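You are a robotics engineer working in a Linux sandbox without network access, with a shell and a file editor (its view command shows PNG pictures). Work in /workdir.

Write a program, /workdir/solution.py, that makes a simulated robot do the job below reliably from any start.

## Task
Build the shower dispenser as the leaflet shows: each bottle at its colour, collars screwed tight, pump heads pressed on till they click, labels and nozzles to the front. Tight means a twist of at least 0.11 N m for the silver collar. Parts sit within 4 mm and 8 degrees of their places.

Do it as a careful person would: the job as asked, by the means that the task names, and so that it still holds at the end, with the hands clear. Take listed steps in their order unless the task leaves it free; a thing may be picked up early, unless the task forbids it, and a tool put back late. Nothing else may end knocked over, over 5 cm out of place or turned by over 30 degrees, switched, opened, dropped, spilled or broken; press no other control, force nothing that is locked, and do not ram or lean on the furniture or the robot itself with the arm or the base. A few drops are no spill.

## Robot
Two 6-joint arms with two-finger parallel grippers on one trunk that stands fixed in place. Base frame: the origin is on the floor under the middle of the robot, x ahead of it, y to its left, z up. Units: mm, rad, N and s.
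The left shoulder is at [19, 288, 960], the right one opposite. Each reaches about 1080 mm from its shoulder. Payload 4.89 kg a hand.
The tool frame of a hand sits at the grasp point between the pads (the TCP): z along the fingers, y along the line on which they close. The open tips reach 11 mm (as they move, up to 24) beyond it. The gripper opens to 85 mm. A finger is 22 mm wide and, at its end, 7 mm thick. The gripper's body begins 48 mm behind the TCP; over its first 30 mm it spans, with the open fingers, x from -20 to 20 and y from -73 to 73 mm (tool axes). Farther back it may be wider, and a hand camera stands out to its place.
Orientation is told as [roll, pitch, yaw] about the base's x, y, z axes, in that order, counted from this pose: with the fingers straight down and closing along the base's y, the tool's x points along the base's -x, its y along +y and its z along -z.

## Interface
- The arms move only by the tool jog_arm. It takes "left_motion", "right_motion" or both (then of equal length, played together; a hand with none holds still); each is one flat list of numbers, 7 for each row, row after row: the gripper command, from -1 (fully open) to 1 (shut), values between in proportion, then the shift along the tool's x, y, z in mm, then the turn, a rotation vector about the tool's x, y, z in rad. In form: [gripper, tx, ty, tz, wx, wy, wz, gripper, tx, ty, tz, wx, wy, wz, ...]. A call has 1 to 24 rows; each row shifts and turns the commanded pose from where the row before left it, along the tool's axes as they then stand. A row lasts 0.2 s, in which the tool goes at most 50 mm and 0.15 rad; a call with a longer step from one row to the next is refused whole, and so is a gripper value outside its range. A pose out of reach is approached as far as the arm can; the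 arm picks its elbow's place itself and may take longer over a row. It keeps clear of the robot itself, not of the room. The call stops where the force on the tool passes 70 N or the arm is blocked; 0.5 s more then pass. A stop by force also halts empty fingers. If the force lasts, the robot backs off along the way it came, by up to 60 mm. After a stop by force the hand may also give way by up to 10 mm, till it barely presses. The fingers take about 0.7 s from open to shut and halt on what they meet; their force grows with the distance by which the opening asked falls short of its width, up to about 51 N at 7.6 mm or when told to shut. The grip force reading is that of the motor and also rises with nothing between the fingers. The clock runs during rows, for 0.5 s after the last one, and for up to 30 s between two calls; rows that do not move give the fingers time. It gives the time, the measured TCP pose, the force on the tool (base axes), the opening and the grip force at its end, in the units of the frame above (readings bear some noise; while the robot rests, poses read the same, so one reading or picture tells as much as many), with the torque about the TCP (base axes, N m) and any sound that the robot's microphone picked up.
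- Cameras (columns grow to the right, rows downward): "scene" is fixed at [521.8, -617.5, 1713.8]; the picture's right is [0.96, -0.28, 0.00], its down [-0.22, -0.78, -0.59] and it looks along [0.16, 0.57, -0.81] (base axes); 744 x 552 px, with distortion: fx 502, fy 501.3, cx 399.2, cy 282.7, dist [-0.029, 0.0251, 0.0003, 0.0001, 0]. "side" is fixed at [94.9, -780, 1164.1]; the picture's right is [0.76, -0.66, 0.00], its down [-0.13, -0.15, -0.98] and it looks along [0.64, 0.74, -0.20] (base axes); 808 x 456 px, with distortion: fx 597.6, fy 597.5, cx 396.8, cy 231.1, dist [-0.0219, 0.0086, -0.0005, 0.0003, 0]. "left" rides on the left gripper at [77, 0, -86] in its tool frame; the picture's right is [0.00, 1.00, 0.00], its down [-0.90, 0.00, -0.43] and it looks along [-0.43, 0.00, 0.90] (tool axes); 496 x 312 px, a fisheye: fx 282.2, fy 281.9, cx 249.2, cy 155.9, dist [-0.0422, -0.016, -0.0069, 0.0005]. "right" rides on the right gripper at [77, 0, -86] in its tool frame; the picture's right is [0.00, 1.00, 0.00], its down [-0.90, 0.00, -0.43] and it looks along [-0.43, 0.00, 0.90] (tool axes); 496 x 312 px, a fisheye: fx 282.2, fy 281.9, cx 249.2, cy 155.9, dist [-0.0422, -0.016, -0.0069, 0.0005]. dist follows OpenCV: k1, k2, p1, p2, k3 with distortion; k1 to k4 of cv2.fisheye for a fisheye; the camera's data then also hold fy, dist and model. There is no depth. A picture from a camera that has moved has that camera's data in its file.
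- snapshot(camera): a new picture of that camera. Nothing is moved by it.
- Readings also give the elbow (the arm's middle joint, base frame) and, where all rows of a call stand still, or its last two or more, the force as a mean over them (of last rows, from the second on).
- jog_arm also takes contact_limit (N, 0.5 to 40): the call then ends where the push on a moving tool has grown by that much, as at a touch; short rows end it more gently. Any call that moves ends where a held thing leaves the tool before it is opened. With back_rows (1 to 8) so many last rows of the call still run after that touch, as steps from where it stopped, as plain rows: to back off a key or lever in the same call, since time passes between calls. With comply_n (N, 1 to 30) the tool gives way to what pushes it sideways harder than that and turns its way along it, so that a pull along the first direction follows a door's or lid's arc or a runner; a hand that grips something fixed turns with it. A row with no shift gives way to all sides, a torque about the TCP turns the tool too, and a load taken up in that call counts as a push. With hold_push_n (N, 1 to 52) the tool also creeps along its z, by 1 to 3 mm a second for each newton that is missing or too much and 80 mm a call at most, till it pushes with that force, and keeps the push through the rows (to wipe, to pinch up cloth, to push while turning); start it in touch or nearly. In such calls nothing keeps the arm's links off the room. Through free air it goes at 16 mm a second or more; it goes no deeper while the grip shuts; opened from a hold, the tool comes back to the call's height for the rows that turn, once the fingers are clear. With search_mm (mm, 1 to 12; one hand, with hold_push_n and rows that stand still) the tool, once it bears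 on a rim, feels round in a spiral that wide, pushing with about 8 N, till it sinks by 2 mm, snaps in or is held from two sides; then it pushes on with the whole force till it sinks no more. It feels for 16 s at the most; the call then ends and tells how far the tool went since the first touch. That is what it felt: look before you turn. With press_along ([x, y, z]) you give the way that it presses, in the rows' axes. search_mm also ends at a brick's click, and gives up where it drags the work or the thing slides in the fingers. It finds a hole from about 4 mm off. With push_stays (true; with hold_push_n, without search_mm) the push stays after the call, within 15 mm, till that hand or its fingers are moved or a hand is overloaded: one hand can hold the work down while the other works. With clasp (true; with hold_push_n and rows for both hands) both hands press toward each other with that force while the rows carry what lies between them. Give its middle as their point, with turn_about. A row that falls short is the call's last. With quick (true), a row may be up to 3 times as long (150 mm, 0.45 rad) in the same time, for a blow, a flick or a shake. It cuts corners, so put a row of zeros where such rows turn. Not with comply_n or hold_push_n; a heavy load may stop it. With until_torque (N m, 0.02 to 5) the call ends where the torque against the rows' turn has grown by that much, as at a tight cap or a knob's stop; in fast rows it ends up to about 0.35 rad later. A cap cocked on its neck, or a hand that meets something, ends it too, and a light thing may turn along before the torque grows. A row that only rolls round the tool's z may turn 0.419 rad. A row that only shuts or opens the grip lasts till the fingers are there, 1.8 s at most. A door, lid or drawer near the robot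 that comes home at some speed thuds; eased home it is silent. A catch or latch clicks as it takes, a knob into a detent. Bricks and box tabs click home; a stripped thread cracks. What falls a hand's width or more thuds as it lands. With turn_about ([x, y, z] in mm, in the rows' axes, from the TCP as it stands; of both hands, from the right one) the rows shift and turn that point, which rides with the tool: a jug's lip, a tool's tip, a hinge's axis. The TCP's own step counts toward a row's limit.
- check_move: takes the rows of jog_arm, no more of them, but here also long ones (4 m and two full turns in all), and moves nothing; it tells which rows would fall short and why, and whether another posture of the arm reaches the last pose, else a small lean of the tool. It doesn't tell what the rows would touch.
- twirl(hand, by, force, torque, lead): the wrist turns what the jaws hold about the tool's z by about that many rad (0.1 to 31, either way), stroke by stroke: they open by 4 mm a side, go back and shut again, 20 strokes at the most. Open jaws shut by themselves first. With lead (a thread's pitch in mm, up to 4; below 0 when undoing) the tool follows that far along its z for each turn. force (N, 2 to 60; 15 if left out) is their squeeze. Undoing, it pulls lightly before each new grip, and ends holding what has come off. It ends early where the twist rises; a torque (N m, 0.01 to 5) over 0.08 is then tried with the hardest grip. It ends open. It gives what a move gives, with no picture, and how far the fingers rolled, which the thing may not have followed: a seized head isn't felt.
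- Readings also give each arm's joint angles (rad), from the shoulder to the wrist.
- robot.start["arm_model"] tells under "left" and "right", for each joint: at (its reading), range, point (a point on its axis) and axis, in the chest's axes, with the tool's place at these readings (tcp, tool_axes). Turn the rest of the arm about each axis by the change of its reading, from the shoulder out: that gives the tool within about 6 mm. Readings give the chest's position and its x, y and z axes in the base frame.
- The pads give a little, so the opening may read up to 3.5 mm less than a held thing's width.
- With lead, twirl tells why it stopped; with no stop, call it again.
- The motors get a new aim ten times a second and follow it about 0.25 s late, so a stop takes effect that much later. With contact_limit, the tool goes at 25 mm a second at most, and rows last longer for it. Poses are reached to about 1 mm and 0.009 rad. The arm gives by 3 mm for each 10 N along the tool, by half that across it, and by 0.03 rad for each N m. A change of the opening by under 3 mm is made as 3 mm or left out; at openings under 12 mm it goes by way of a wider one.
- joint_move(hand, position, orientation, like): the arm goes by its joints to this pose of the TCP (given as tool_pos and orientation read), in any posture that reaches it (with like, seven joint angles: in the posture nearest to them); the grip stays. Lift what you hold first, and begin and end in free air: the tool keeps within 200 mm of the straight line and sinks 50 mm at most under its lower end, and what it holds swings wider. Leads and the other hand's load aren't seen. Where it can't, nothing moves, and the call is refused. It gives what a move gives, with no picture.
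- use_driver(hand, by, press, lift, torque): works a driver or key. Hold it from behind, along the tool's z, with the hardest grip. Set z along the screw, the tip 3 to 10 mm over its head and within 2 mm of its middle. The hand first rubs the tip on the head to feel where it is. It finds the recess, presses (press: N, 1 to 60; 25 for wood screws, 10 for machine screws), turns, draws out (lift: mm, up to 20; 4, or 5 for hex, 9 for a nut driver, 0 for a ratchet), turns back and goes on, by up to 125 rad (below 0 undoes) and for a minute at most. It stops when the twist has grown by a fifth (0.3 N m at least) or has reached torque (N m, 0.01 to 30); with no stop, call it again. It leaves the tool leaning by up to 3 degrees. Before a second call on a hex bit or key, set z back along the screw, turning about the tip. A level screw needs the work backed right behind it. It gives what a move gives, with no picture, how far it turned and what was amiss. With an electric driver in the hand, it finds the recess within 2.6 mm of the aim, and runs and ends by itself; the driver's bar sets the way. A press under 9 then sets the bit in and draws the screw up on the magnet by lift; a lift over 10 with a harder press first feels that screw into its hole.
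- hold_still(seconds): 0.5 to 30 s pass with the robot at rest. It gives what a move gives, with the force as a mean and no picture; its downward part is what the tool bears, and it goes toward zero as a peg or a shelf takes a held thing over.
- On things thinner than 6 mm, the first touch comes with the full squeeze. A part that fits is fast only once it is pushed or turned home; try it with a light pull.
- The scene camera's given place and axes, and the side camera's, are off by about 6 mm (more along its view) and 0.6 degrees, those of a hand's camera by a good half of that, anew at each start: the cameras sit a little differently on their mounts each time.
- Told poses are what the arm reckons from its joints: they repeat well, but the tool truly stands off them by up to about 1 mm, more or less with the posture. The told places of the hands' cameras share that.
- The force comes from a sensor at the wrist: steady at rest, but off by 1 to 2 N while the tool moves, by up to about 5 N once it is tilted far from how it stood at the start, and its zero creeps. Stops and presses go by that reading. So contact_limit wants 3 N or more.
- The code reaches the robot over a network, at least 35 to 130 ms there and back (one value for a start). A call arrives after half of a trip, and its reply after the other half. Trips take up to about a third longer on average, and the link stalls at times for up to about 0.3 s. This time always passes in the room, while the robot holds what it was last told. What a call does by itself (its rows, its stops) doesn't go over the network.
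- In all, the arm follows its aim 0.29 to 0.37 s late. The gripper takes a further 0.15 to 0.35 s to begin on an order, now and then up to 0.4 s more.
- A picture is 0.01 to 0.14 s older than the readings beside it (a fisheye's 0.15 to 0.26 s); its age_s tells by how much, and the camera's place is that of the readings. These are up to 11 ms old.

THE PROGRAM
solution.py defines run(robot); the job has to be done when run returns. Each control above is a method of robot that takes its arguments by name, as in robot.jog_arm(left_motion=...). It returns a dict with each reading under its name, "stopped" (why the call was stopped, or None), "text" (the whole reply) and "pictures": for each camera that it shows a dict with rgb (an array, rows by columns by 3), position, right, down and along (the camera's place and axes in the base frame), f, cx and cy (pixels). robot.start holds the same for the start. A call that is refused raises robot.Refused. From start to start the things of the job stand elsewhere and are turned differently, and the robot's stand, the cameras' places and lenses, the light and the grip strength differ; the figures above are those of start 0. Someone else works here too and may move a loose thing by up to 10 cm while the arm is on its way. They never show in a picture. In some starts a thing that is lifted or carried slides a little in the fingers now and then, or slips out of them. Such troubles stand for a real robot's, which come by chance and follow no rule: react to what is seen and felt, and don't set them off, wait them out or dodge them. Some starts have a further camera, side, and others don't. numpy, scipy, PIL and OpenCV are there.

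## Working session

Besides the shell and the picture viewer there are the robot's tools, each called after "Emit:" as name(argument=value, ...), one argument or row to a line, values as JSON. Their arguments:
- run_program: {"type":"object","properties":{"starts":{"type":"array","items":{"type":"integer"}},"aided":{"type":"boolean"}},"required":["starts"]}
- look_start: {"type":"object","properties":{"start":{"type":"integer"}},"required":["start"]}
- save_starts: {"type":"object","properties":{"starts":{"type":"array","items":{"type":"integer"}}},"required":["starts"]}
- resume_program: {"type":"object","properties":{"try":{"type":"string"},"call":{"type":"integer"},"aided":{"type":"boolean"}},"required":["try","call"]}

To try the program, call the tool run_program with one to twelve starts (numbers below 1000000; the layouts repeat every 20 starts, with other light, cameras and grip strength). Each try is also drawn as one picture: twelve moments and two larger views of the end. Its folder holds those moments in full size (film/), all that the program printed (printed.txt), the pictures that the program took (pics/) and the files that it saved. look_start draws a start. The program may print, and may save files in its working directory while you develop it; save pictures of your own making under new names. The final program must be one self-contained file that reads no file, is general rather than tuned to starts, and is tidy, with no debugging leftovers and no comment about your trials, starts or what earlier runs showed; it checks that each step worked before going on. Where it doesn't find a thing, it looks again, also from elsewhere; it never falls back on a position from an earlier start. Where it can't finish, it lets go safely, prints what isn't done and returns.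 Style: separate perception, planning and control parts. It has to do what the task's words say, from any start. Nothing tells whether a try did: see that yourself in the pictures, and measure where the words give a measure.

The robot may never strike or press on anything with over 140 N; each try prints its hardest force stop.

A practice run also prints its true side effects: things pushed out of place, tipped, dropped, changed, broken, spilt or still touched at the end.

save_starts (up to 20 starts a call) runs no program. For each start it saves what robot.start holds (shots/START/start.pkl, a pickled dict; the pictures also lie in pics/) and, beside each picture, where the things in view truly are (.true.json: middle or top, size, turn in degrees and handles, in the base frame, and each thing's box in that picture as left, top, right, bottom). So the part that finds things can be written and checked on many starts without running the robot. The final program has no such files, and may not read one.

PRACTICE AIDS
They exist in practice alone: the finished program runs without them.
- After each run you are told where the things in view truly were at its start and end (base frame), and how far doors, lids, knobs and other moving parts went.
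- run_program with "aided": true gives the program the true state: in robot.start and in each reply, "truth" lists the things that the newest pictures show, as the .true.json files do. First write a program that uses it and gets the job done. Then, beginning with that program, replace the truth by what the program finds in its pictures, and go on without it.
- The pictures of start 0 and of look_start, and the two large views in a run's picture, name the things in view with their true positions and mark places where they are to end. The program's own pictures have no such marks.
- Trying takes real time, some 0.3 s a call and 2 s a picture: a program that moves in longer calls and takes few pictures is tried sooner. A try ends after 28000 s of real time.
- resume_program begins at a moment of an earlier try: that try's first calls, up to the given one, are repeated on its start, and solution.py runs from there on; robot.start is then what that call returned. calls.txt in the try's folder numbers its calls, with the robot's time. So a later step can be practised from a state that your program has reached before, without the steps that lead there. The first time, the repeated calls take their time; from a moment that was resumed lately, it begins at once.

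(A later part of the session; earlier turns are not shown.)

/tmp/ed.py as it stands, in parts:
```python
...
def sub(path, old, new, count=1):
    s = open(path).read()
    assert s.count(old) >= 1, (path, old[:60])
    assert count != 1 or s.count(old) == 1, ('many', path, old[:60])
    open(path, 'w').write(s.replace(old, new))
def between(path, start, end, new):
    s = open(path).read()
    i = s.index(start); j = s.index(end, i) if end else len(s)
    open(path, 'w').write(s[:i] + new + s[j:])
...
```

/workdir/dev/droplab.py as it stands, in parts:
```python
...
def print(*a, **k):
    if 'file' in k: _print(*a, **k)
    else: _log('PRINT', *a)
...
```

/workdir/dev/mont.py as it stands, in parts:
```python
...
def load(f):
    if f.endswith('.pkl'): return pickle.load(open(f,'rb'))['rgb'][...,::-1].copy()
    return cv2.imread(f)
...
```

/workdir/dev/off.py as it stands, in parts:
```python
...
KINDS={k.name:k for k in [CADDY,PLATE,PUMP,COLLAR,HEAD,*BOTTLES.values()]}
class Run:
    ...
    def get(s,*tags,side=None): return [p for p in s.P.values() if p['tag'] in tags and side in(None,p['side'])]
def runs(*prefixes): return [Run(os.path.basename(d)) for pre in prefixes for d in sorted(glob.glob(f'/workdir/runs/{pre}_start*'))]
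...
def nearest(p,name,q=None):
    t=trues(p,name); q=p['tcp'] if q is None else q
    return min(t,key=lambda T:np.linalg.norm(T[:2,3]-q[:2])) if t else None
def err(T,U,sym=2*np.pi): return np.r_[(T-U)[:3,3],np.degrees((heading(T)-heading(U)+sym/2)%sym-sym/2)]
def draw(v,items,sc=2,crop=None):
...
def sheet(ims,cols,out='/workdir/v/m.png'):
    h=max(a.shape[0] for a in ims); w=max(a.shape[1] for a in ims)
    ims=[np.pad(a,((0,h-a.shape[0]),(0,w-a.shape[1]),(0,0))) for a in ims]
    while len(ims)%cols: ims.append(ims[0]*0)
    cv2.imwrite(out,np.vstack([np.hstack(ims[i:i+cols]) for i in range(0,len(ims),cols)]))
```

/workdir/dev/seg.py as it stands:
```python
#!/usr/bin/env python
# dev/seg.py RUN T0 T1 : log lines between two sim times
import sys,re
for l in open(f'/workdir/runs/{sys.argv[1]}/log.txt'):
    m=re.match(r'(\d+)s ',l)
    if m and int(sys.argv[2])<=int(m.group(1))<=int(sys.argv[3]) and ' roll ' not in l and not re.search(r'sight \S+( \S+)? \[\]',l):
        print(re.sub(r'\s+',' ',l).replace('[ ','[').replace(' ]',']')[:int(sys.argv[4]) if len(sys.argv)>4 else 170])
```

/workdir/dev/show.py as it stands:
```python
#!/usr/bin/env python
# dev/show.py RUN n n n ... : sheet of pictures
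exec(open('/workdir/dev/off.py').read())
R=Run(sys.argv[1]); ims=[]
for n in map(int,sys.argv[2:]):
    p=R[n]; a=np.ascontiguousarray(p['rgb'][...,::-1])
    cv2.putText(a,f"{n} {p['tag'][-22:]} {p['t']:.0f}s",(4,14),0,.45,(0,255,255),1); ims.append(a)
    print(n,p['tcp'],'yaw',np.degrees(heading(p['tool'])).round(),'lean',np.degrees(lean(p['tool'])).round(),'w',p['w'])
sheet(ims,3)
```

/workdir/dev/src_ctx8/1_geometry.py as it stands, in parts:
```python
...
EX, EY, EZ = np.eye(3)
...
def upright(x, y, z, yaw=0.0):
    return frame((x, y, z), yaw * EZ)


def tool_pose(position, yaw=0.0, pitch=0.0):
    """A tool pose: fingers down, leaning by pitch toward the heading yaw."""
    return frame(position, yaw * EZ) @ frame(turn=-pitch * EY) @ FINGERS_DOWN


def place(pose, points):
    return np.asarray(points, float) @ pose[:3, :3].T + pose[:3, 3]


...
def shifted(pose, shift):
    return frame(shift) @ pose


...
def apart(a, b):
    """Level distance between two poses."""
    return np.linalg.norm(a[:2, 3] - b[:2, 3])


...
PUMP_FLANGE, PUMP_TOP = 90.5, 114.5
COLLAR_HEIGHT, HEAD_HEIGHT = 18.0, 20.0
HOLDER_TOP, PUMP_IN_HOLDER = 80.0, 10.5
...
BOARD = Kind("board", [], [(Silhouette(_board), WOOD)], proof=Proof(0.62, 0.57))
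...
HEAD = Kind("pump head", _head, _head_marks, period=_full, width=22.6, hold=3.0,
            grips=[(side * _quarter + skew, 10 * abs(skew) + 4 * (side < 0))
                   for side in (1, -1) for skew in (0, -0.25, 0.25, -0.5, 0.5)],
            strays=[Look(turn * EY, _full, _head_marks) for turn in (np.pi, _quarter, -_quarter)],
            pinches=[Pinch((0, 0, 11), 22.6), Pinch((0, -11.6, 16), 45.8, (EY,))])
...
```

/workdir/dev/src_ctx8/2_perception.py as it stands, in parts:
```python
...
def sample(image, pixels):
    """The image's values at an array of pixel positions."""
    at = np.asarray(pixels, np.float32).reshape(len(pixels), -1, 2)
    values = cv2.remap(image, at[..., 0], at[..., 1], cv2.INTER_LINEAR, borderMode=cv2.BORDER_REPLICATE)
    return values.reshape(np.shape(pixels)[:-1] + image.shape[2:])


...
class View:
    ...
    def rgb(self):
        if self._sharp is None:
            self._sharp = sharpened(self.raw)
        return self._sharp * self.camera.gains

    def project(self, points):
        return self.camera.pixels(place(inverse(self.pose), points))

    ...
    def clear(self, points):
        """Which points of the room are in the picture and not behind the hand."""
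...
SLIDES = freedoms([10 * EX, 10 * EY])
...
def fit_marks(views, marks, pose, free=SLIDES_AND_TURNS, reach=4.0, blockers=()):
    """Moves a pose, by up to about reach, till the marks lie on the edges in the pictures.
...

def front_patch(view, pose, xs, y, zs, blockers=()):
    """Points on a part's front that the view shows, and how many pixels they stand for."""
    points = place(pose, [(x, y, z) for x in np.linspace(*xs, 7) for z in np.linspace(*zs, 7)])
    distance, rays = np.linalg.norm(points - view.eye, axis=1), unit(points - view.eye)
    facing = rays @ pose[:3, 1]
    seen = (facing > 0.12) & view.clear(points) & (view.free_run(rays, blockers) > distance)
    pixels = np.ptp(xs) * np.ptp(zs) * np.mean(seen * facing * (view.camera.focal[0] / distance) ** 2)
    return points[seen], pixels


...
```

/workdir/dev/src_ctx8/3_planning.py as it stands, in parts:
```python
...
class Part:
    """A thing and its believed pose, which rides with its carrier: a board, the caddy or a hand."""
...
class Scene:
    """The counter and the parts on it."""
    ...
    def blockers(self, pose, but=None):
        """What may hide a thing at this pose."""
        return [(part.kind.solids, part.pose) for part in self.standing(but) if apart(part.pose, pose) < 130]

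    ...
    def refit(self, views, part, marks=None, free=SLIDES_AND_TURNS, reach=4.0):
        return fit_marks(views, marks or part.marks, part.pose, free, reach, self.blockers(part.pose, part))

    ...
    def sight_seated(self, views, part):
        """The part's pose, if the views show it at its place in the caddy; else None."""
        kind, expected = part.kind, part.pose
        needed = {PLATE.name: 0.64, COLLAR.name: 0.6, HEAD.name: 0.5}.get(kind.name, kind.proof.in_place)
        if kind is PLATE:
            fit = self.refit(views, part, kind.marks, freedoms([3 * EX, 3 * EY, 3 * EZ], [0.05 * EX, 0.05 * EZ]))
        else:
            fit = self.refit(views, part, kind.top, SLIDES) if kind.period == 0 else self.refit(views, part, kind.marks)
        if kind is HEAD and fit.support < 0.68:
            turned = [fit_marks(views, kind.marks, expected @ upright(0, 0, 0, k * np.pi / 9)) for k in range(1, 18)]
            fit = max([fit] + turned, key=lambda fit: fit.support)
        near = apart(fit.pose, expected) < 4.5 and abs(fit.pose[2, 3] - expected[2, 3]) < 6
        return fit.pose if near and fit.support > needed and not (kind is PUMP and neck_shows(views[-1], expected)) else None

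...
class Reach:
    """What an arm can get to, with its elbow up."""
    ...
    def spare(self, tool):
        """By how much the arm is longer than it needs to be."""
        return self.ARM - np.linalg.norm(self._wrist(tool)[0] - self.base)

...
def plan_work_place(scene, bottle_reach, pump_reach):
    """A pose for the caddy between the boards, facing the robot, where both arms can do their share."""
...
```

```bash
cd /workdir && python dev/seg.py 025_start117 880 990 150 | grep -v "refit caddy"; echo; python dev/seg.py 025_start171 926 984 170; python dev/show.py 025_start117 106 107 108 109 110 111
```

```text
886s #105 refit pump head sup 0.88 n125 d [-0.9 -0.3 0.] -0.0 err [-1. -0.2 -0.5 0.3 0.] 
891s #106 refit pump head sup 0.70 n124 d [-0.1 0. 0.] -0.3 err [-1.1 -0.2 -0.5 0. 0.] 
892s took pump head w 22.7 yaw 163 lean 0 cost 9 at [630.8 -242.3 874.7] 
900s #107 refit collar top sup 0.86 n67 d [-0.9 -0.1 0.] 0.0 err [0.5 0.1 -0.5 -0. 0.] 
900s #107 grip pump head w 22.4 sup 1 d [0. 0. 0.] [0. 0. 0.] after err [1. -0.2 2.1 -9.6 4.] 
904s lowered pump head True off [0.5 0.3 1.2] F [1.2 0. 0.2] 
911s pressed 21.0 False 1002.8 [1.2 0. 0.5] 
919s FEEL caught at [0.4 0.4 5.] [1.4 -0.2 1.] 
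927s heard snap 
928s pressed 54.0 True 1010.9 [0.7 0.2 2.3] 
934s #108 refit pump head top sup 0.62 n84 d [-1.4 -0.8 0.] -6.6 err [0. -0.5 -0.5 -15.3 0.] 
934s #108 seated pump head err [0.1 -0.6 -0.5 52.8 0.] 
934s PRINT Turning a nozzle to the front. 
943s FEEL caught at [-0.5 -0. 13.4] [0.5 -0.6 1.9] 
962s #109 refit pump head top sup 0.52 n83 d [0.5 0.9 0.] 6.8 err [-0.3 -1. -0.5 35.1 0.] 
962s #109 seated pump head err [-0.1 -1.1 -0.5 -0.7 0.] 
962s PRINT Turning a nozzle to the front. 
988s #110 refit pump head top sup 0.85 n82 d [-0.7 -1.3 0.] 0.0 err [-0.2 -1. -0.5 -0.8 0.] 
988s #110 seated pump head err [-0.2 -1. -0.5 -0.8 0.] 

926s #96 refit pump head sup 0.79 n112 d [-0.4 0.1 0.] 0.1 err [-3.9 0.9 4.1 -64.1 84.] 
928s took pump head w 45.1 yaw 135 lean 54 cost 57 at [617.1 -164.4 870.9] 
928s PRINT Setting the pump head down to take it anew. 
960s #99 sight pump head ['[618.8 -163.3 846.6] 14 t0 err [0.3 0.5 0.6 0.6 0.]'] 
971s #100 refit pump head sup 0.94 n98 d [-0.2 0.4 0.] -0.2 err [0.1 1. 0.6 0.4 0.] 
976s #101 refit pump head sup 0.93 n99 d [-0.2 0.1 0.] 0.0 err [-0.1 1.1 0.6 0.4 0.] 
977s took pump head w 22.7 yaw 89 lean 0 cost 4 at [618.5 -162.7 873.7] 
982s #102 refit caddy sup 0.99 n112 d [-0.4 0.6 0.] 0.1 err [-0.4 0.6 0.6 -0.4 0.] 
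982s #102 refit collar top sup 0.94 n63 d [-0.6 0. 0.] 0.0 err [-0.4 0.5 0.6 0. 0.] 
982s #102 grip pump head w 21.9 sup 1 d [0. 0. 0.] [0. 0. 0.] after err [-29.6 6.1 14.7 14.7 98.] 
106 [ 630.9 -242.2  874.3] yaw 163.0 lean 0.0 w 31.6
107 [ 673.4   70.5 1041.3] yaw -1.0 lean 0.0 w 22.4
108 [ 660.1   71.1 1037.8] yaw -90.0 lean 0.0 w 0.0
109 [ 658.3   70.6 1037.6] yaw -91.0 lean 0.0 w 0.0
110 [ 658.9   70.7 1037.3] yaw -91.0 lean 0.0 w 0.0
111 [ 645.3 -195.9 1067.4] yaw -0.0 lean 0.0 w 85.3
```

View /workdir/v/m.png

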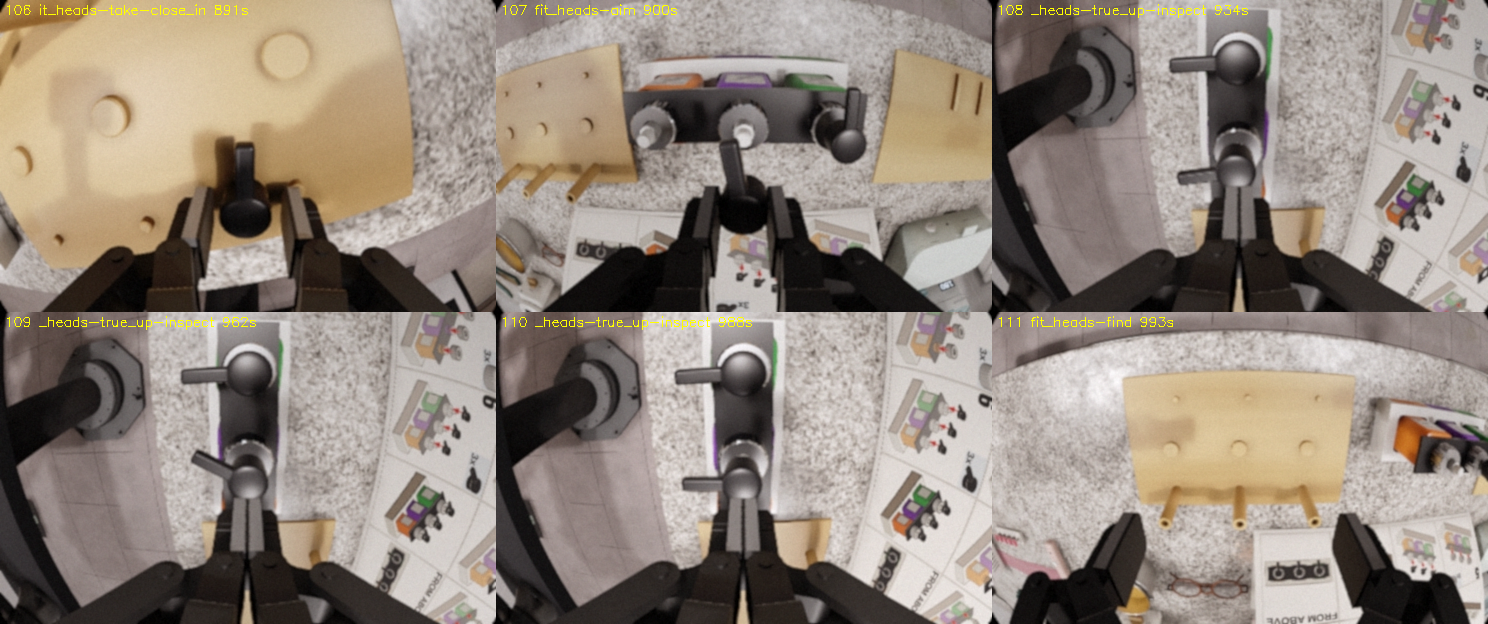

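```bash
cd /workdir && python dev/show.py 025_start171 100 101 102 106 110 114; python dev/seg.py 025_start171 1089 1175 130 | grep -v "refit caddy"; cat dev/off.py
```

```text
100 [ 618.3 -162.5  920.2] yaw 89.0 lean 0.0 w 41.3
101 [ 618.5 -162.7  873.6] yaw 89.0 lean 0.0 w 41.3
102 [ 622.2   64.1 1040.3] yaw -15.0 lean 0.0 w 21.9
106 [ 623.3   64.4 1040.3] yaw -15.0 lean 0.0 w 21.9
110 [ 622.7   64.8 1041. ] yaw -14.0 lean 0.0 w 21.6
114 [ 611.4 -193.6  964.1] yaw 69.0 lean 0.0 w 84.8
1089s PRINT Starting anew: the pump head would not go home. 
1099s FEEL caught at [0. -0.2 27.8] [0.3 0.4 2.5] 
1118s #116 sight pump head ['[620.9 -111.1 846.6] 32 t0 err [0. 1.1 0.6 -0.4 0.]'] 
1131s #117 refit pump head sup 0.85 n126 d [-0.4 -0.1 0.] 0.1 err [-0.4 1. 0.6 -0.3 0.] 
1135s #118 refit pump head sup 0.92 n112 d [-0.5 0.1 0.] -0.1 err [-0.8 1.2 0.6 -0.4 0.] 
1136s took pump head w 22.7 yaw 122 lean 0 cost 3 at [620.6 -111.4 873.7] 
1143s #119 refit collar top sup 0.82 n67 d [0.1 0. 0.] 0.0 err [-0.3 -0.2 0.6 0. 0.] 
1143s #119 grip pump head w 22.7 sup 1 d [-0. -0. -0.] [-0. 0. -0.] after err [0.1 0.7 1. -0.2 0.] 
1147s lowered pump head True off [0.3 0.4 -1.] F [-0.1 -0.4 0.9] 
1153s heard snap 
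1154s pressed 21.0 True 997.4 [-0.5 -0.8 0.8] 
1169s pressed 54.0 True 1012.6 [0.6 0.2 4.] 
1175s #120 refit pump head top sup 0.91 n85 d [0.1 -0.1 0.] 0.3 err [-0.8 0. 0.6 -0.2 0.] 
1175s #120 seated pump head err [-0.8 0. 0.6 -0.2 0.] 
1175s PRINT The dispenser is built. 
"""offline helpers"""
import pickle,glob,sys,time,os
exec(''.join(open(f).read() for f in sorted(glob.glob('/workdir/src/[123]*.py'))))
np.set_printoptions(precision=2,suppress=True,linewidth=200)
KINDS={k.name:k for k in [CADDY,PLATE,PUMP,COLLAR,HEAD,*BOTTLES.values()]}
class Run:
    def __init__(s,run):
        s.P={}; s.name=run; cams={}
        fs=sorted(glob.glob(f'/workdir/runs/{run}/[0-9]*.pkl'))
        for f in fs:
            p=pickle.load(open(f,'rb')); p['tag']=os.path.basename(f)[4:-4]; p['n']=int(os.path.basename(f)[:3]); p['tcp']=p['tool'][:3,3]; s.P[p['n']]=p; cams[p['side']]=p['cam']; p['run']=run
        for p in s.P.values():
            c=Camera.__new__(Camera); c.__dict__.update(cams[p['side']])
            p['v']=View(c,p['rgb'],p['tool'],p['w'],p['held'] and (KINDS[p['held'][0]].solids,p['held'][1]))
    def __getitem__(s,n): return s.P[n]
    def get(s,*tags,side=None): return [p for p in s.P.values() if p['tag'] in tags and side in(None,p['side'])]
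def runs(*prefixes): return [Run(os.path.basename(d)) for pre in prefixes for d in sorted(glob.glob(f'/workdir/runs/{pre}_start*'))]
def believed(p,name): return [T for n,T,c in p['parts'] if n==name]
def blockers_of(p,pose): return [(KINDS[n].solids,T) for n,T,c in p['parts'] if c!='Arm' and 3<np.linalg.norm((T-pose)[:3,3]) and apart(T,pose)<130]
def true_pose(x):
    a=np.radians(x['yaw']); c=np.array(x['centre'])
    if 'head' in x['name']: c=c+11.5*np.array([-np.sin(a),np.cos(a),0])
    return upright(c[0],c[1],x['foot_top_z'][0],a)
def trues(p,name): return [true_pose(x) for x in p['truth'] or [] if name in x['name'] and 'size' in x and ('board' in name or 'board' not in x['name'])]
def nearest(p,name,q=None):
    t=trues(p,name); q=p['tcp'] if q is None else q
    return min(t,key=lambda T:np.linalg.norm(T[:2,3]-q[:2])) if t else None
def err(T,U,sym=2*np.pi): return np.r_[(T-U)[:3,3],np.degrees((heading(T)-heading(U)+sym/2)%sym-sym/2)]
def draw(v,items,sc=2,crop=None):
    a=cv2.resize(v.raw[...,::-1],None,fx=sc,fy=sc,interpolation=cv2.INTER_CUBIC); al=[]
    for sh,T in [(e,T) for k,T in items for e,_ in (k.marks if hasattr(k,'marks') else k)]:
        P,n=visible_edges(v,sh,T); uv=v.project(place(T,P)) if len(P) else np.zeros((0,2)); al.append(uv)
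        for u in (uv+.5)*sc-.5: cv2.circle(a,(int(round(u[0])),int(round(u[1]))),1 if sc>3 else 0,(0,0,255),-1)
    if crop:
        al=np.vstack(al); c=((al.min(0)+al.max(0))/2*sc).astype(int) if len(al) else np.array(a.shape[1::-1])//2; h=crop*sc
        a=np.pad(a,((h,h),(h,h),(0,0)))[c[1]:c[1]+2*h,c[0]:c[0]+2*h]
    return np.ascontiguousarray(a)
def sheet(ims,cols,out='/workdir/v/m.png'):
    h=max(a.shape[0] for a in ims); w=max(a.shape[1] for a in ims)
    ims=[np.pad(a,((0,h-a.shape[0]),(0,w-a.shape[1]),(0,0))) for a in ims]
    while len(ims)%cols: ims.append(ims[0]*0)
    cv2.imwrite(out,np.vstack([np.hstack(ims[i:i+cols]) for i in range(0,len(ims),cols)]))
```

View /workdir/v/m.png

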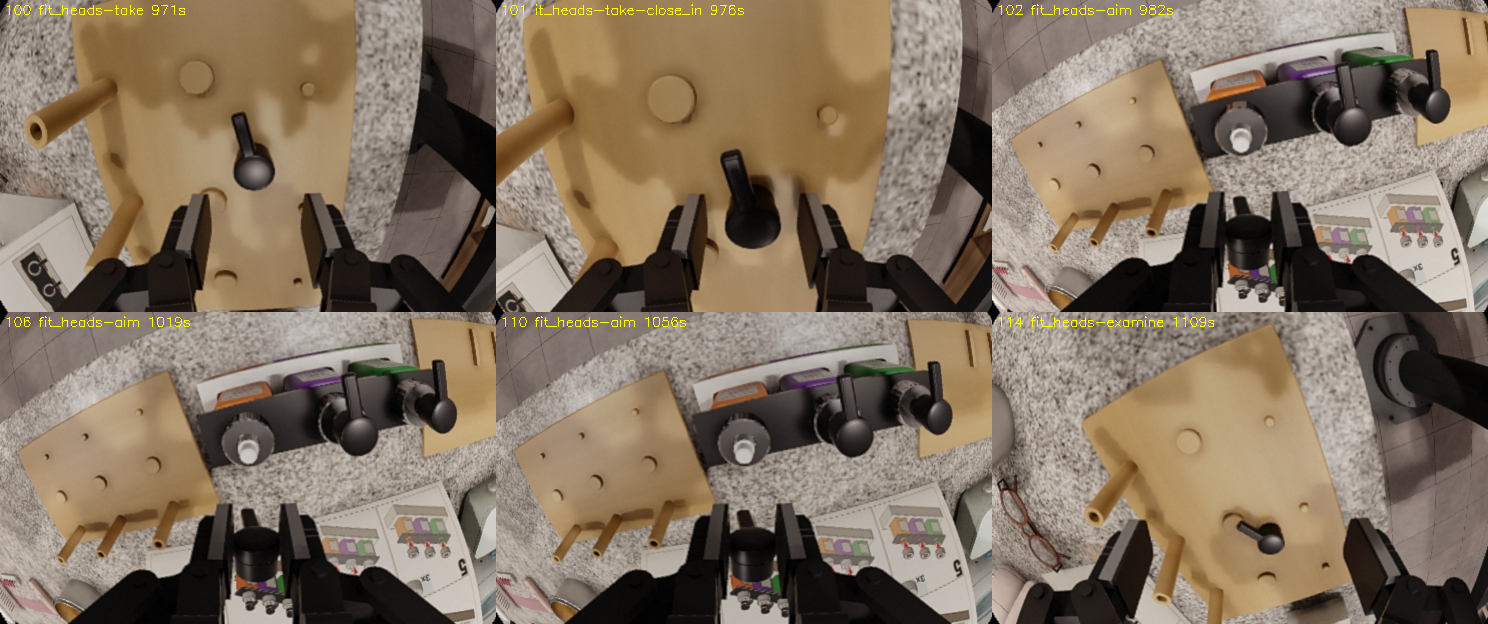

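```bash
cd /workdir && cat > dev/nozzle.py <<'E'
exec(open('/workdir/dev/off.py').read())
import collections
S=[]
for R in runs('017','020','025'):
    for p in R.get('fit_heads-true_up-inspect'):
        T=nearest(p,'head')
        if T is None or apart(T,p['tool'])>8: continue
        S.append((p,T))
S=S[::int(sys.argv[1])]
print(len(S))
rng=np.random.default_rng(0); E=collections.defaultdict(list); t0=time.time()
for p,T in S:
    sc=Scene(); sc.counter=p['counter']; sc.boards=[]
    sc.parts=[Part(KINDS[n],U) for n,U,c in p['parts'] if c!='Arm' and np.linalg.norm((U-T)[:3,3])>5]
    for d in (0,6,-9,9,-13,25,-50,170):
        U=shifted(T@upright(0,0,0,np.radians(d)),np.r_[rng.normal(0,.8,2),-.3]); part=Part(HEAD,U)
        r=sc.sight_seated([p['v']],part)
        e=np.nan if r is None else err(r,T)[3]
        E[d].append(e)
        if not abs(e)<3.5 and len(sys.argv)>2: print(p['run'],p['n'],d,round(e,1))
for d,e in E.items():
    e=np.array(e); print(d,'none',np.isnan(e).sum(),'bad>3.5',np.sum(np.abs(e)>3.5),'rms',np.sqrt(np.mean(e[np.abs(e)<3.5]**2)).round(2))
print('s per fit',(time.time()-t0)/len(S)/8)
E
python dev/nozzle.py 2
```

```text
39
0 none 0 bad>3.5 0 rms 0.69
6 none 0 bad>3.5 1 rms 0.55
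-9 none 0 bad>3.5 18 rms 0.56
9 none 0 bad>3.5 3 rms 0.7
-13 none 0 bad>3.5 24 rms 0.87
25 none 0 bad>3.5 21 rms 0.84
-50 none 0 bad>3.5 24 rms 0.86
170 none 0 bad>3.5 24 rms 0.9
s per fit 0.11055409526213622
```

```bash
cd /workdir && cat dev/ed.py && python - <<'E'
exec(open('dev/ed.py').read())
sub(P,'''def front_patch(''','''def face_nozzle(views, head):
    """The head's pose turned to where its nozzle shows as a dark bar; as it is if none does."""
    strips = np.array([[(x + spread, y, NOZZLE_HEIGHT) for spread in (-1.5, 0, 1.5) for y in range(-33, -22, 2)]
                       for x in (-8.5, 0, 8.5)])
    poses = [head @ upright(0, 0, 0, turn) for turn in np.radians(np.arange(-180, 180, 2))]
    points, contrast = np.array([place(pose, strips) for pose in poses]), 0
    for view in views:
        left, bar, right = sample(view.rgb.mean(-1), view.project(points)).mean(-1).T + 15
        contrast += view.clear(points).all((1, 2)) * np.maximum(1 - bar / np.minimum(left, right), 0)
    return poses[np.argmax(contrast)] if contrast.max() > 0.2 else head


def front_patch(''')
sub(G,'COLLAR_HEIGHT, HEAD_HEIGHT = 18.0, 20.0','COLLAR_HEIGHT, HEAD_HEIGHT, NOZZLE_HEIGHT = 18.0, 20.0, 16.0')
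sub(L,'''        else:
            fit = self.refit(views, part, kind.top, SLIDES) if kind.period == 0 else self.refit(views, part, kind.marks)
        if kind is HEAD and fit.support < 0.68:
            turned = [fit_marks(views, kind.marks, expected @ upright(0, 0, 0, k * np.pi / 9)) for k in range(1, 18)]
            fit = max([fit] + turned, key=lambda fit: fit.support)
''','''        elif kind is HEAD:
            fit = fit_marks(views, kind.marks, face_nozzle(views, expected), blockers=self.blockers(expected, part))
        else:
            fit = self.refit(views, part, kind.top, SLIDES) if kind.period == 0 else self.refit(views, part, kind.marks)
''')
E
python dev/nozzle.py 1 v | tail -30
```

```text
import re
def sub(path, old, new, count=1):
    s = open(path).read()
    assert s.count(old) >= 1, (path, old[:60])
    assert count != 1 or s.count(old) == 1, ('many', path, old[:60])
    open(path, 'w').write(s.replace(old, new))
def between(path, start, end, new):
    s = open(path).read()
    i = s.index(start); j = s.index(end, i) if end else len(s)
    open(path, 'w').write(s[:i] + new + s[j:])
G, P, L, C, J = ['/workdir/src/' + n for n in ('1_geometry.py', '2_perception.py', '3_planning.py', '4_control.py', '5_job.py')]
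017_start74 92 170 nan
017_start74 96 0 105.9
017_start74 96 -9 -14.9
017_start74 96 -13 -14.9
017_start74 96 25 11.6
017_start74 96 -50 -54.9
017_start74 96 170 nan
017_start74 100 -9 -97.2
017_start74 100 9 6.0
017_start74 100 -13 -18.7
017_start74 100 25 6.1
017_start74 100 -50 -53.2
017_start74 100 170 160.5
025_start163 183 0 -114.9
025_start163 183 6 -103.4
025_start163 183 -9 -114.8
025_start163 183 9 -114.9
025_start163 183 -13 -114.8
025_start163 183 25 -114.9
025_start163 183 -50 -114.9
025_start163 183 170 -114.9
0 none 0 bad>3.5 8 rms 0.61
6 none 0 bad>3.5 7 rms 0.6
-9 none 0 bad>3.5 11 rms 0.52
9 none 0 bad>3.5 10 rms 0.51
-13 none 0 bad>3.5 11 rms 0.52
25 none 0 bad>3.5 12 rms 0.52
-50 none 1 bad>3.5 10 rms 0.52
170 none 2 bad>3.5 9 rms 0.51
s per fit 0.031284064054489136
```

```bash
cd /workdir && python dev/nozzle.py 1 v | awk '{print $1,$2}' | grep start | sort | uniq -c; cat > /tmp/n2.py <<'E'
exec(open('/workdir/dev/off.py').read())
ims=[]
for r,n in [a.split(':') for a in sys.argv[1:]]:
    p=Run(r)[int(n)]; T=nearest(p,'head'); v=p['v']
    a=draw(v,[(HEAD,T)],3,60); cv2.putText(a,f'{r} {n}',(4,14),0,.5,(0,255,255),1); ims.append(a)
sheet(ims,4)
E
python /tmp/n2.py $(python dev/nozzle.py 1 v | awk '{print $1":"$2}' | grep start | sort | uniq | head -12)
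```

```text
      8 017_start62 62
      8 017_start64 62
      6 017_start64 63
      8 017_start70 62
      8 017_start71 62
      1 017_start71 70
      8 017_start73 65
      8 017_start73 69
      6 017_start74 100
      6 017_start74 92
      6 017_start74 96
      8 025_start163 183
```

View /workdir/v/m.png

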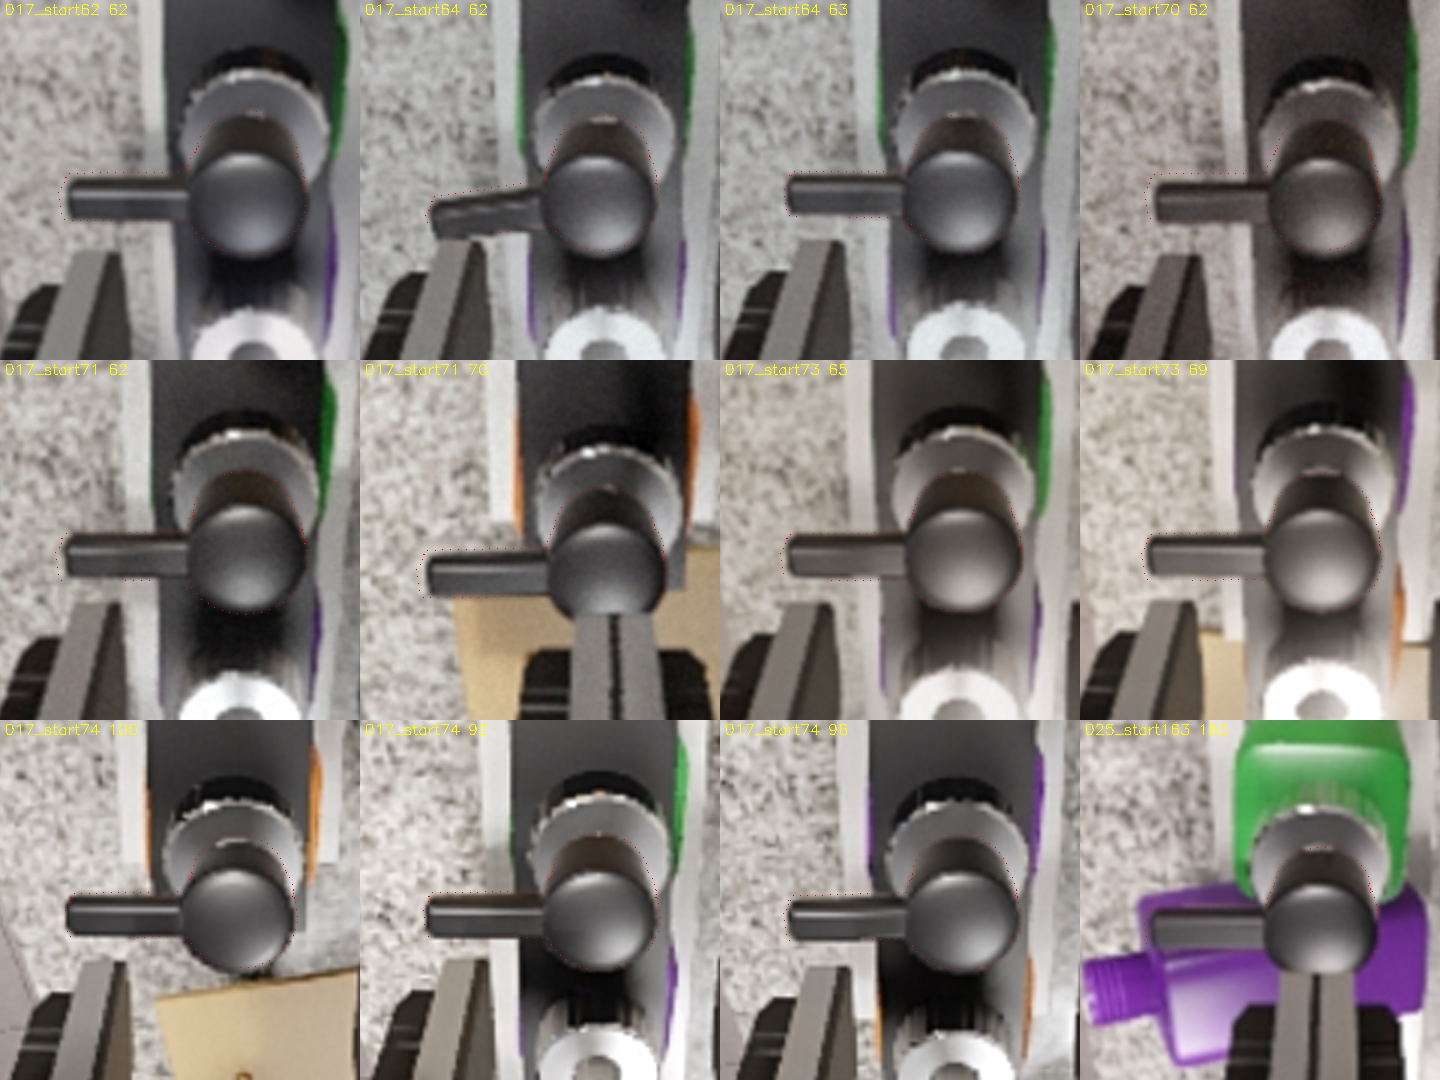

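```bash
cd /workdir && cat > /tmp/n3.py <<'E'
exec(open('/workdir/dev/off.py').read())
strips = np.array([[(x + spread, y, 16) for spread in (-1.5, 0, 1.5) for y in range(-33, -22, 2)] for x in (-8.5, 0, 8.5)])
turns=np.arange(-180,180,2); out=[]; bare=[]
def prof(view,head):
    points=np.array([place(head@upright(0,0,0,t),strips) for t in np.radians(turns)])
    left, bar, right = sample(view.rgb.mean(-1), view.project(points)).mean(-1).T + 15
    return view.clear(points).all((1, 2)) * np.maximum(1 - bar / np.minimum(left, right), 0)
for R in runs('017','020','025'):
    for p in R.P.values():
        if p['tag'].startswith('fit_heads') and p['tag'].endswith('inspect') and p['w']<5:
            T=nearest(p,'head')
            if T is None or apart(T,p['tool'])>8 or T[2,3]<960:
                C=upright(*p['tcp'][:2],p['counter']+130,-np.pi/2); c=prof(p['v'],C); bare.append((c[abs(turns)<50].max(),c.max())); continue
            c=prof(p['v'],T); out.append((c[abs(turns)<8].max(),c[(abs(turns)>20)&(abs(turns)<50)].max(),c[abs(turns)>50].max(),turns[np.where(abs(turns)>50,c,0).argmax()]))
o=np.array(out); print(len(o)); print('true',np.sort(o[:,0])[:8],np.median(o[:,0])); print('near false',np.sort(o[:,1])[-6:]); print('far false',o[np.argsort(o[:,2])[-8:],2:].T); print('bare',np.array(bare).T)
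E
python /tmp/n3.py
```

```text
68
true [0.23 0.35 0.42 0.43 0.44 0.44 0.45 0.45] 0.5184639394283295
near false [0.04 0.05 0.05 0.07 0.07 0.08]
far false [[   0.33    0.34    0.37    0.37    0.37    0.38    0.39    0.39]
 [-106.    170.    176.    -98.   -178.   -180.   -178.    174.  ]]
bare [[0.61 0.53 0.   0.07 0.25 0.   0.03 0.27 0.   0.06 0.47 0.14 0.11]
 [0.61 0.53 0.59 0.08 0.62 0.48 0.32 0.27 0.2  0.31 0.47 0.49 0.33]]
```

```bash
cd /workdir && python - <<'E'
exec(open('dev/ed.py').read())
between(P,'def face_nozzle(','def front_patch(','''def face_nozzle(views, head):
    """The head's pose turned to where its nozzle shows as a dark bar; None if none does.

    Beside and behind the head, the gaps between the collars may look like one too, so a bar counts less there.
    """
    strips = np.array([[(x + spread, y, NOZZLE_HEIGHT) for spread in (-1.5, 0, 1.5) for y in range(-33, -22, 2)]
                       for x in (-8.5, 0, 8.5)])
    turns = np.radians(np.arange(-180, 180, 2))
    points, contrast = np.array([place(head @ upright(0, 0, 0, turn), strips) for turn in turns]), 0
    for view in views:
        left, bar, right = sample(view.rgb.mean(-1), view.project(points)).mean(-1).T + 15
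        contrast = np.maximum(contrast, view.clear(points).all((1, 2)) * (1 - bar / np.minimum(left, right)))
    contrast *= np.where(np.abs(turns) < 0.9, 1, 0.4)
    return head @ upright(0, 0, 0, turns[contrast.argmax()]) if contrast.max() > 0.17 else None


''')
sub(L,'''            fit = fit_marks(views, kind.marks, face_nozzle(views, expected), blockers=self.blockers(expected, part))
''','''            faced = face_nozzle(views, expected)
            if faced is None:
                return None
            fit = fit_marks(views, kind.marks, faced, blockers=self.blockers(expected, part))
''')
sub('dev/nozzle.py',"apart(T,p['tool'])>8","apart(T,p['tool'])>8 or p['w']>5")
E
python dev/nozzle.py 1 v | tail -22
```

```text
017_start70 70 170 178.7
017_start71 66 170 -103.1
017_start72 84 170 179.3
017_start73 73 170 -159.3
020_start78 128 170 173.1
020_start79 84 170 nan
020_start82 113 170 -177.0
025_start143 125 170 -168.7
025_start163 183 0 -7.3
025_start163 183 6 -7.1
025_start163 183 -9 -6.2
025_start163 183 170 nan
025_start168 99 170 -168.9
0 none 0 bad>3.5 1 rms 0.52
6 none 0 bad>3.5 1 rms 0.51
-9 none 0 bad>3.5 1 rms 0.51
9 none 0 bad>3.5 0 rms 0.52
-13 none 0 bad>3.5 0 rms 0.52
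25 none 0 bad>3.5 0 rms 0.52
-50 none 0 bad>3.5 0 rms 0.51
170 none 2 bad>3.5 12 rms 0.49
s per fit 0.031309954822063446
```

```bash
cd /workdir; cat > /tmp/w.py <<'E'
exec(open('/workdir/dev/off.py').read())
import json
for s in range(20):
    st=pickle.load(open(f'/workdir/shots/{s}/start.pkl','rb'))
    th={}
    for f in glob.glob(f'/workdir/shots/{s}/pics/*.true.json'):
        t=json.load(open(f)); t=t['things'] if isinstance(t,dict) else t
        for x in t: th[x['name']]=x
    if s==0: print([ (k,v.get('size'),v.get('centre'),v.get('tilt')) for k,v in th.items() if 'leaflet' in k or 'counter' in k])
    B=sorted([x for k,x in th.items() if 'board' in k and 'size' in x],key=lambda x:-x['centre'][1])
    if len(B)<2: print(s,'?'); continue
    sc=Scene(); sc.counter=838; sc.boards=[Part(BOARD,upright(*b['centre'][:2],838,np.radians(b['yaw']))) for b in B]
    g=[x for k,x in th.items() if 'green' in k and 'size' in x][0]; left_b=abs(g['centre'][1]-B[0]['centre'][1])<150
    R=[Reach(st,'left'),Reach(st,'right')][::1 if left_b else -1]
    W=plan_work_place(sc,*R); mid=np.mean([b['centre'] for b in B],0)
    sp=lambda dx:[round(min(r.spare(shifted(W,(mid[0]+dx-W[0,3])*EX)@tool_pose((e,0,h))) for e in(-60,60))) for r,h in zip(R,(215,245))]
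    lf=[x for k,x in th.items() if 'leaflet' in k and 'size' in x]
    print(s,'boards',[np.round(b['centre'][:2]).astype(int).tolist() for b in B],'gap',round(B[0]['centre'][1]-B[1]['centre'][1]-270),'W',np.round(W[:2,3]-mid[:2]),'spare at -20',sp(-20),'at 0',sp(0),'leaf',lf and np.round(np.array(lf[0]['centre'])-mid))
E
python /tmp/w.py
```

```text
[]
0 boards [[691, 210], [685, -355]] gap 295 W [-20.   0.] spare at -20 [31, 98] at 0 [18, 83] leaf []
1 boards [[751, 426], [737, -151]] gap 307 W [-70. -39.] spare at -20 [82, -36] at 0 [67, -50] leaf []
2 boards [[630, 354], [640, -216]] gap 300 W [-20.   0.] spare at -20 [149, 55] at 0 [135, 42] leaf []
3 boards [[641, 404], [635, -155]] gap 289 W [-25.  -7.] spare at -20 [171, 22] at 0 [157, 9] leaf []
4 ?
5 boards [[581, 284], [585, -265]] gap 279 W [-20.   0.] spare at -20 [151, 124] at 0 [138, 112] leaf []
6 ?
7 ?
8 ?
9 boards [[693, 253], [688, -274]] gap 257 W [-20.   0.] spare at -20 [67, 64] at 0 [52, 50] leaf []
10 boards [[590, 410], [585, -163]] gap 303 W [-20.   0.] spare at -20 [211, 48] at 0 [196, 36] leaf []
11 boards [[635, 396], [641, -135]] gap 261 W [-30. -12.] spare at -20 [172, 21] at 0 [157, 8] leaf []
12 boards [[625, 350], [640, -206]] gap 286 W [-20.   0.] spare at -20 [153, 54] at 0 [139, 42] leaf []
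13 boards [[575, 236], [575, -276]] gap 242 W [-20.   0.] spare at -20 [138, 147] at 0 [125, 134] leaf []
14 ?
15 boards [[675, 260], [688, -289]] gap 279 W [-20.   0.] spare at -20 [71, 73] at 0 [57, 59] leaf []
16 boards [[686, 243], [702, -318]] gap 291 W [-20.   0.] spare at -20 [48, 76] at 0 [34, 62] leaf []
17 boards [[694, 371], [685, -196]] gap 297 W [-30. -17.] spare at -20 [111, 18] at 0 [96, 5] leaf []
18 boards [[736, 396], [735, -146]] gap 272 W [-70. -21.] spare at -20 [91, -33] at 0 [76, -47] leaf []
19 boards [[627, 298], [648, -239]] gap 267 W [-20.   0.] spare at -20 [126, 77] at 0 [112, 64] leaf []
```

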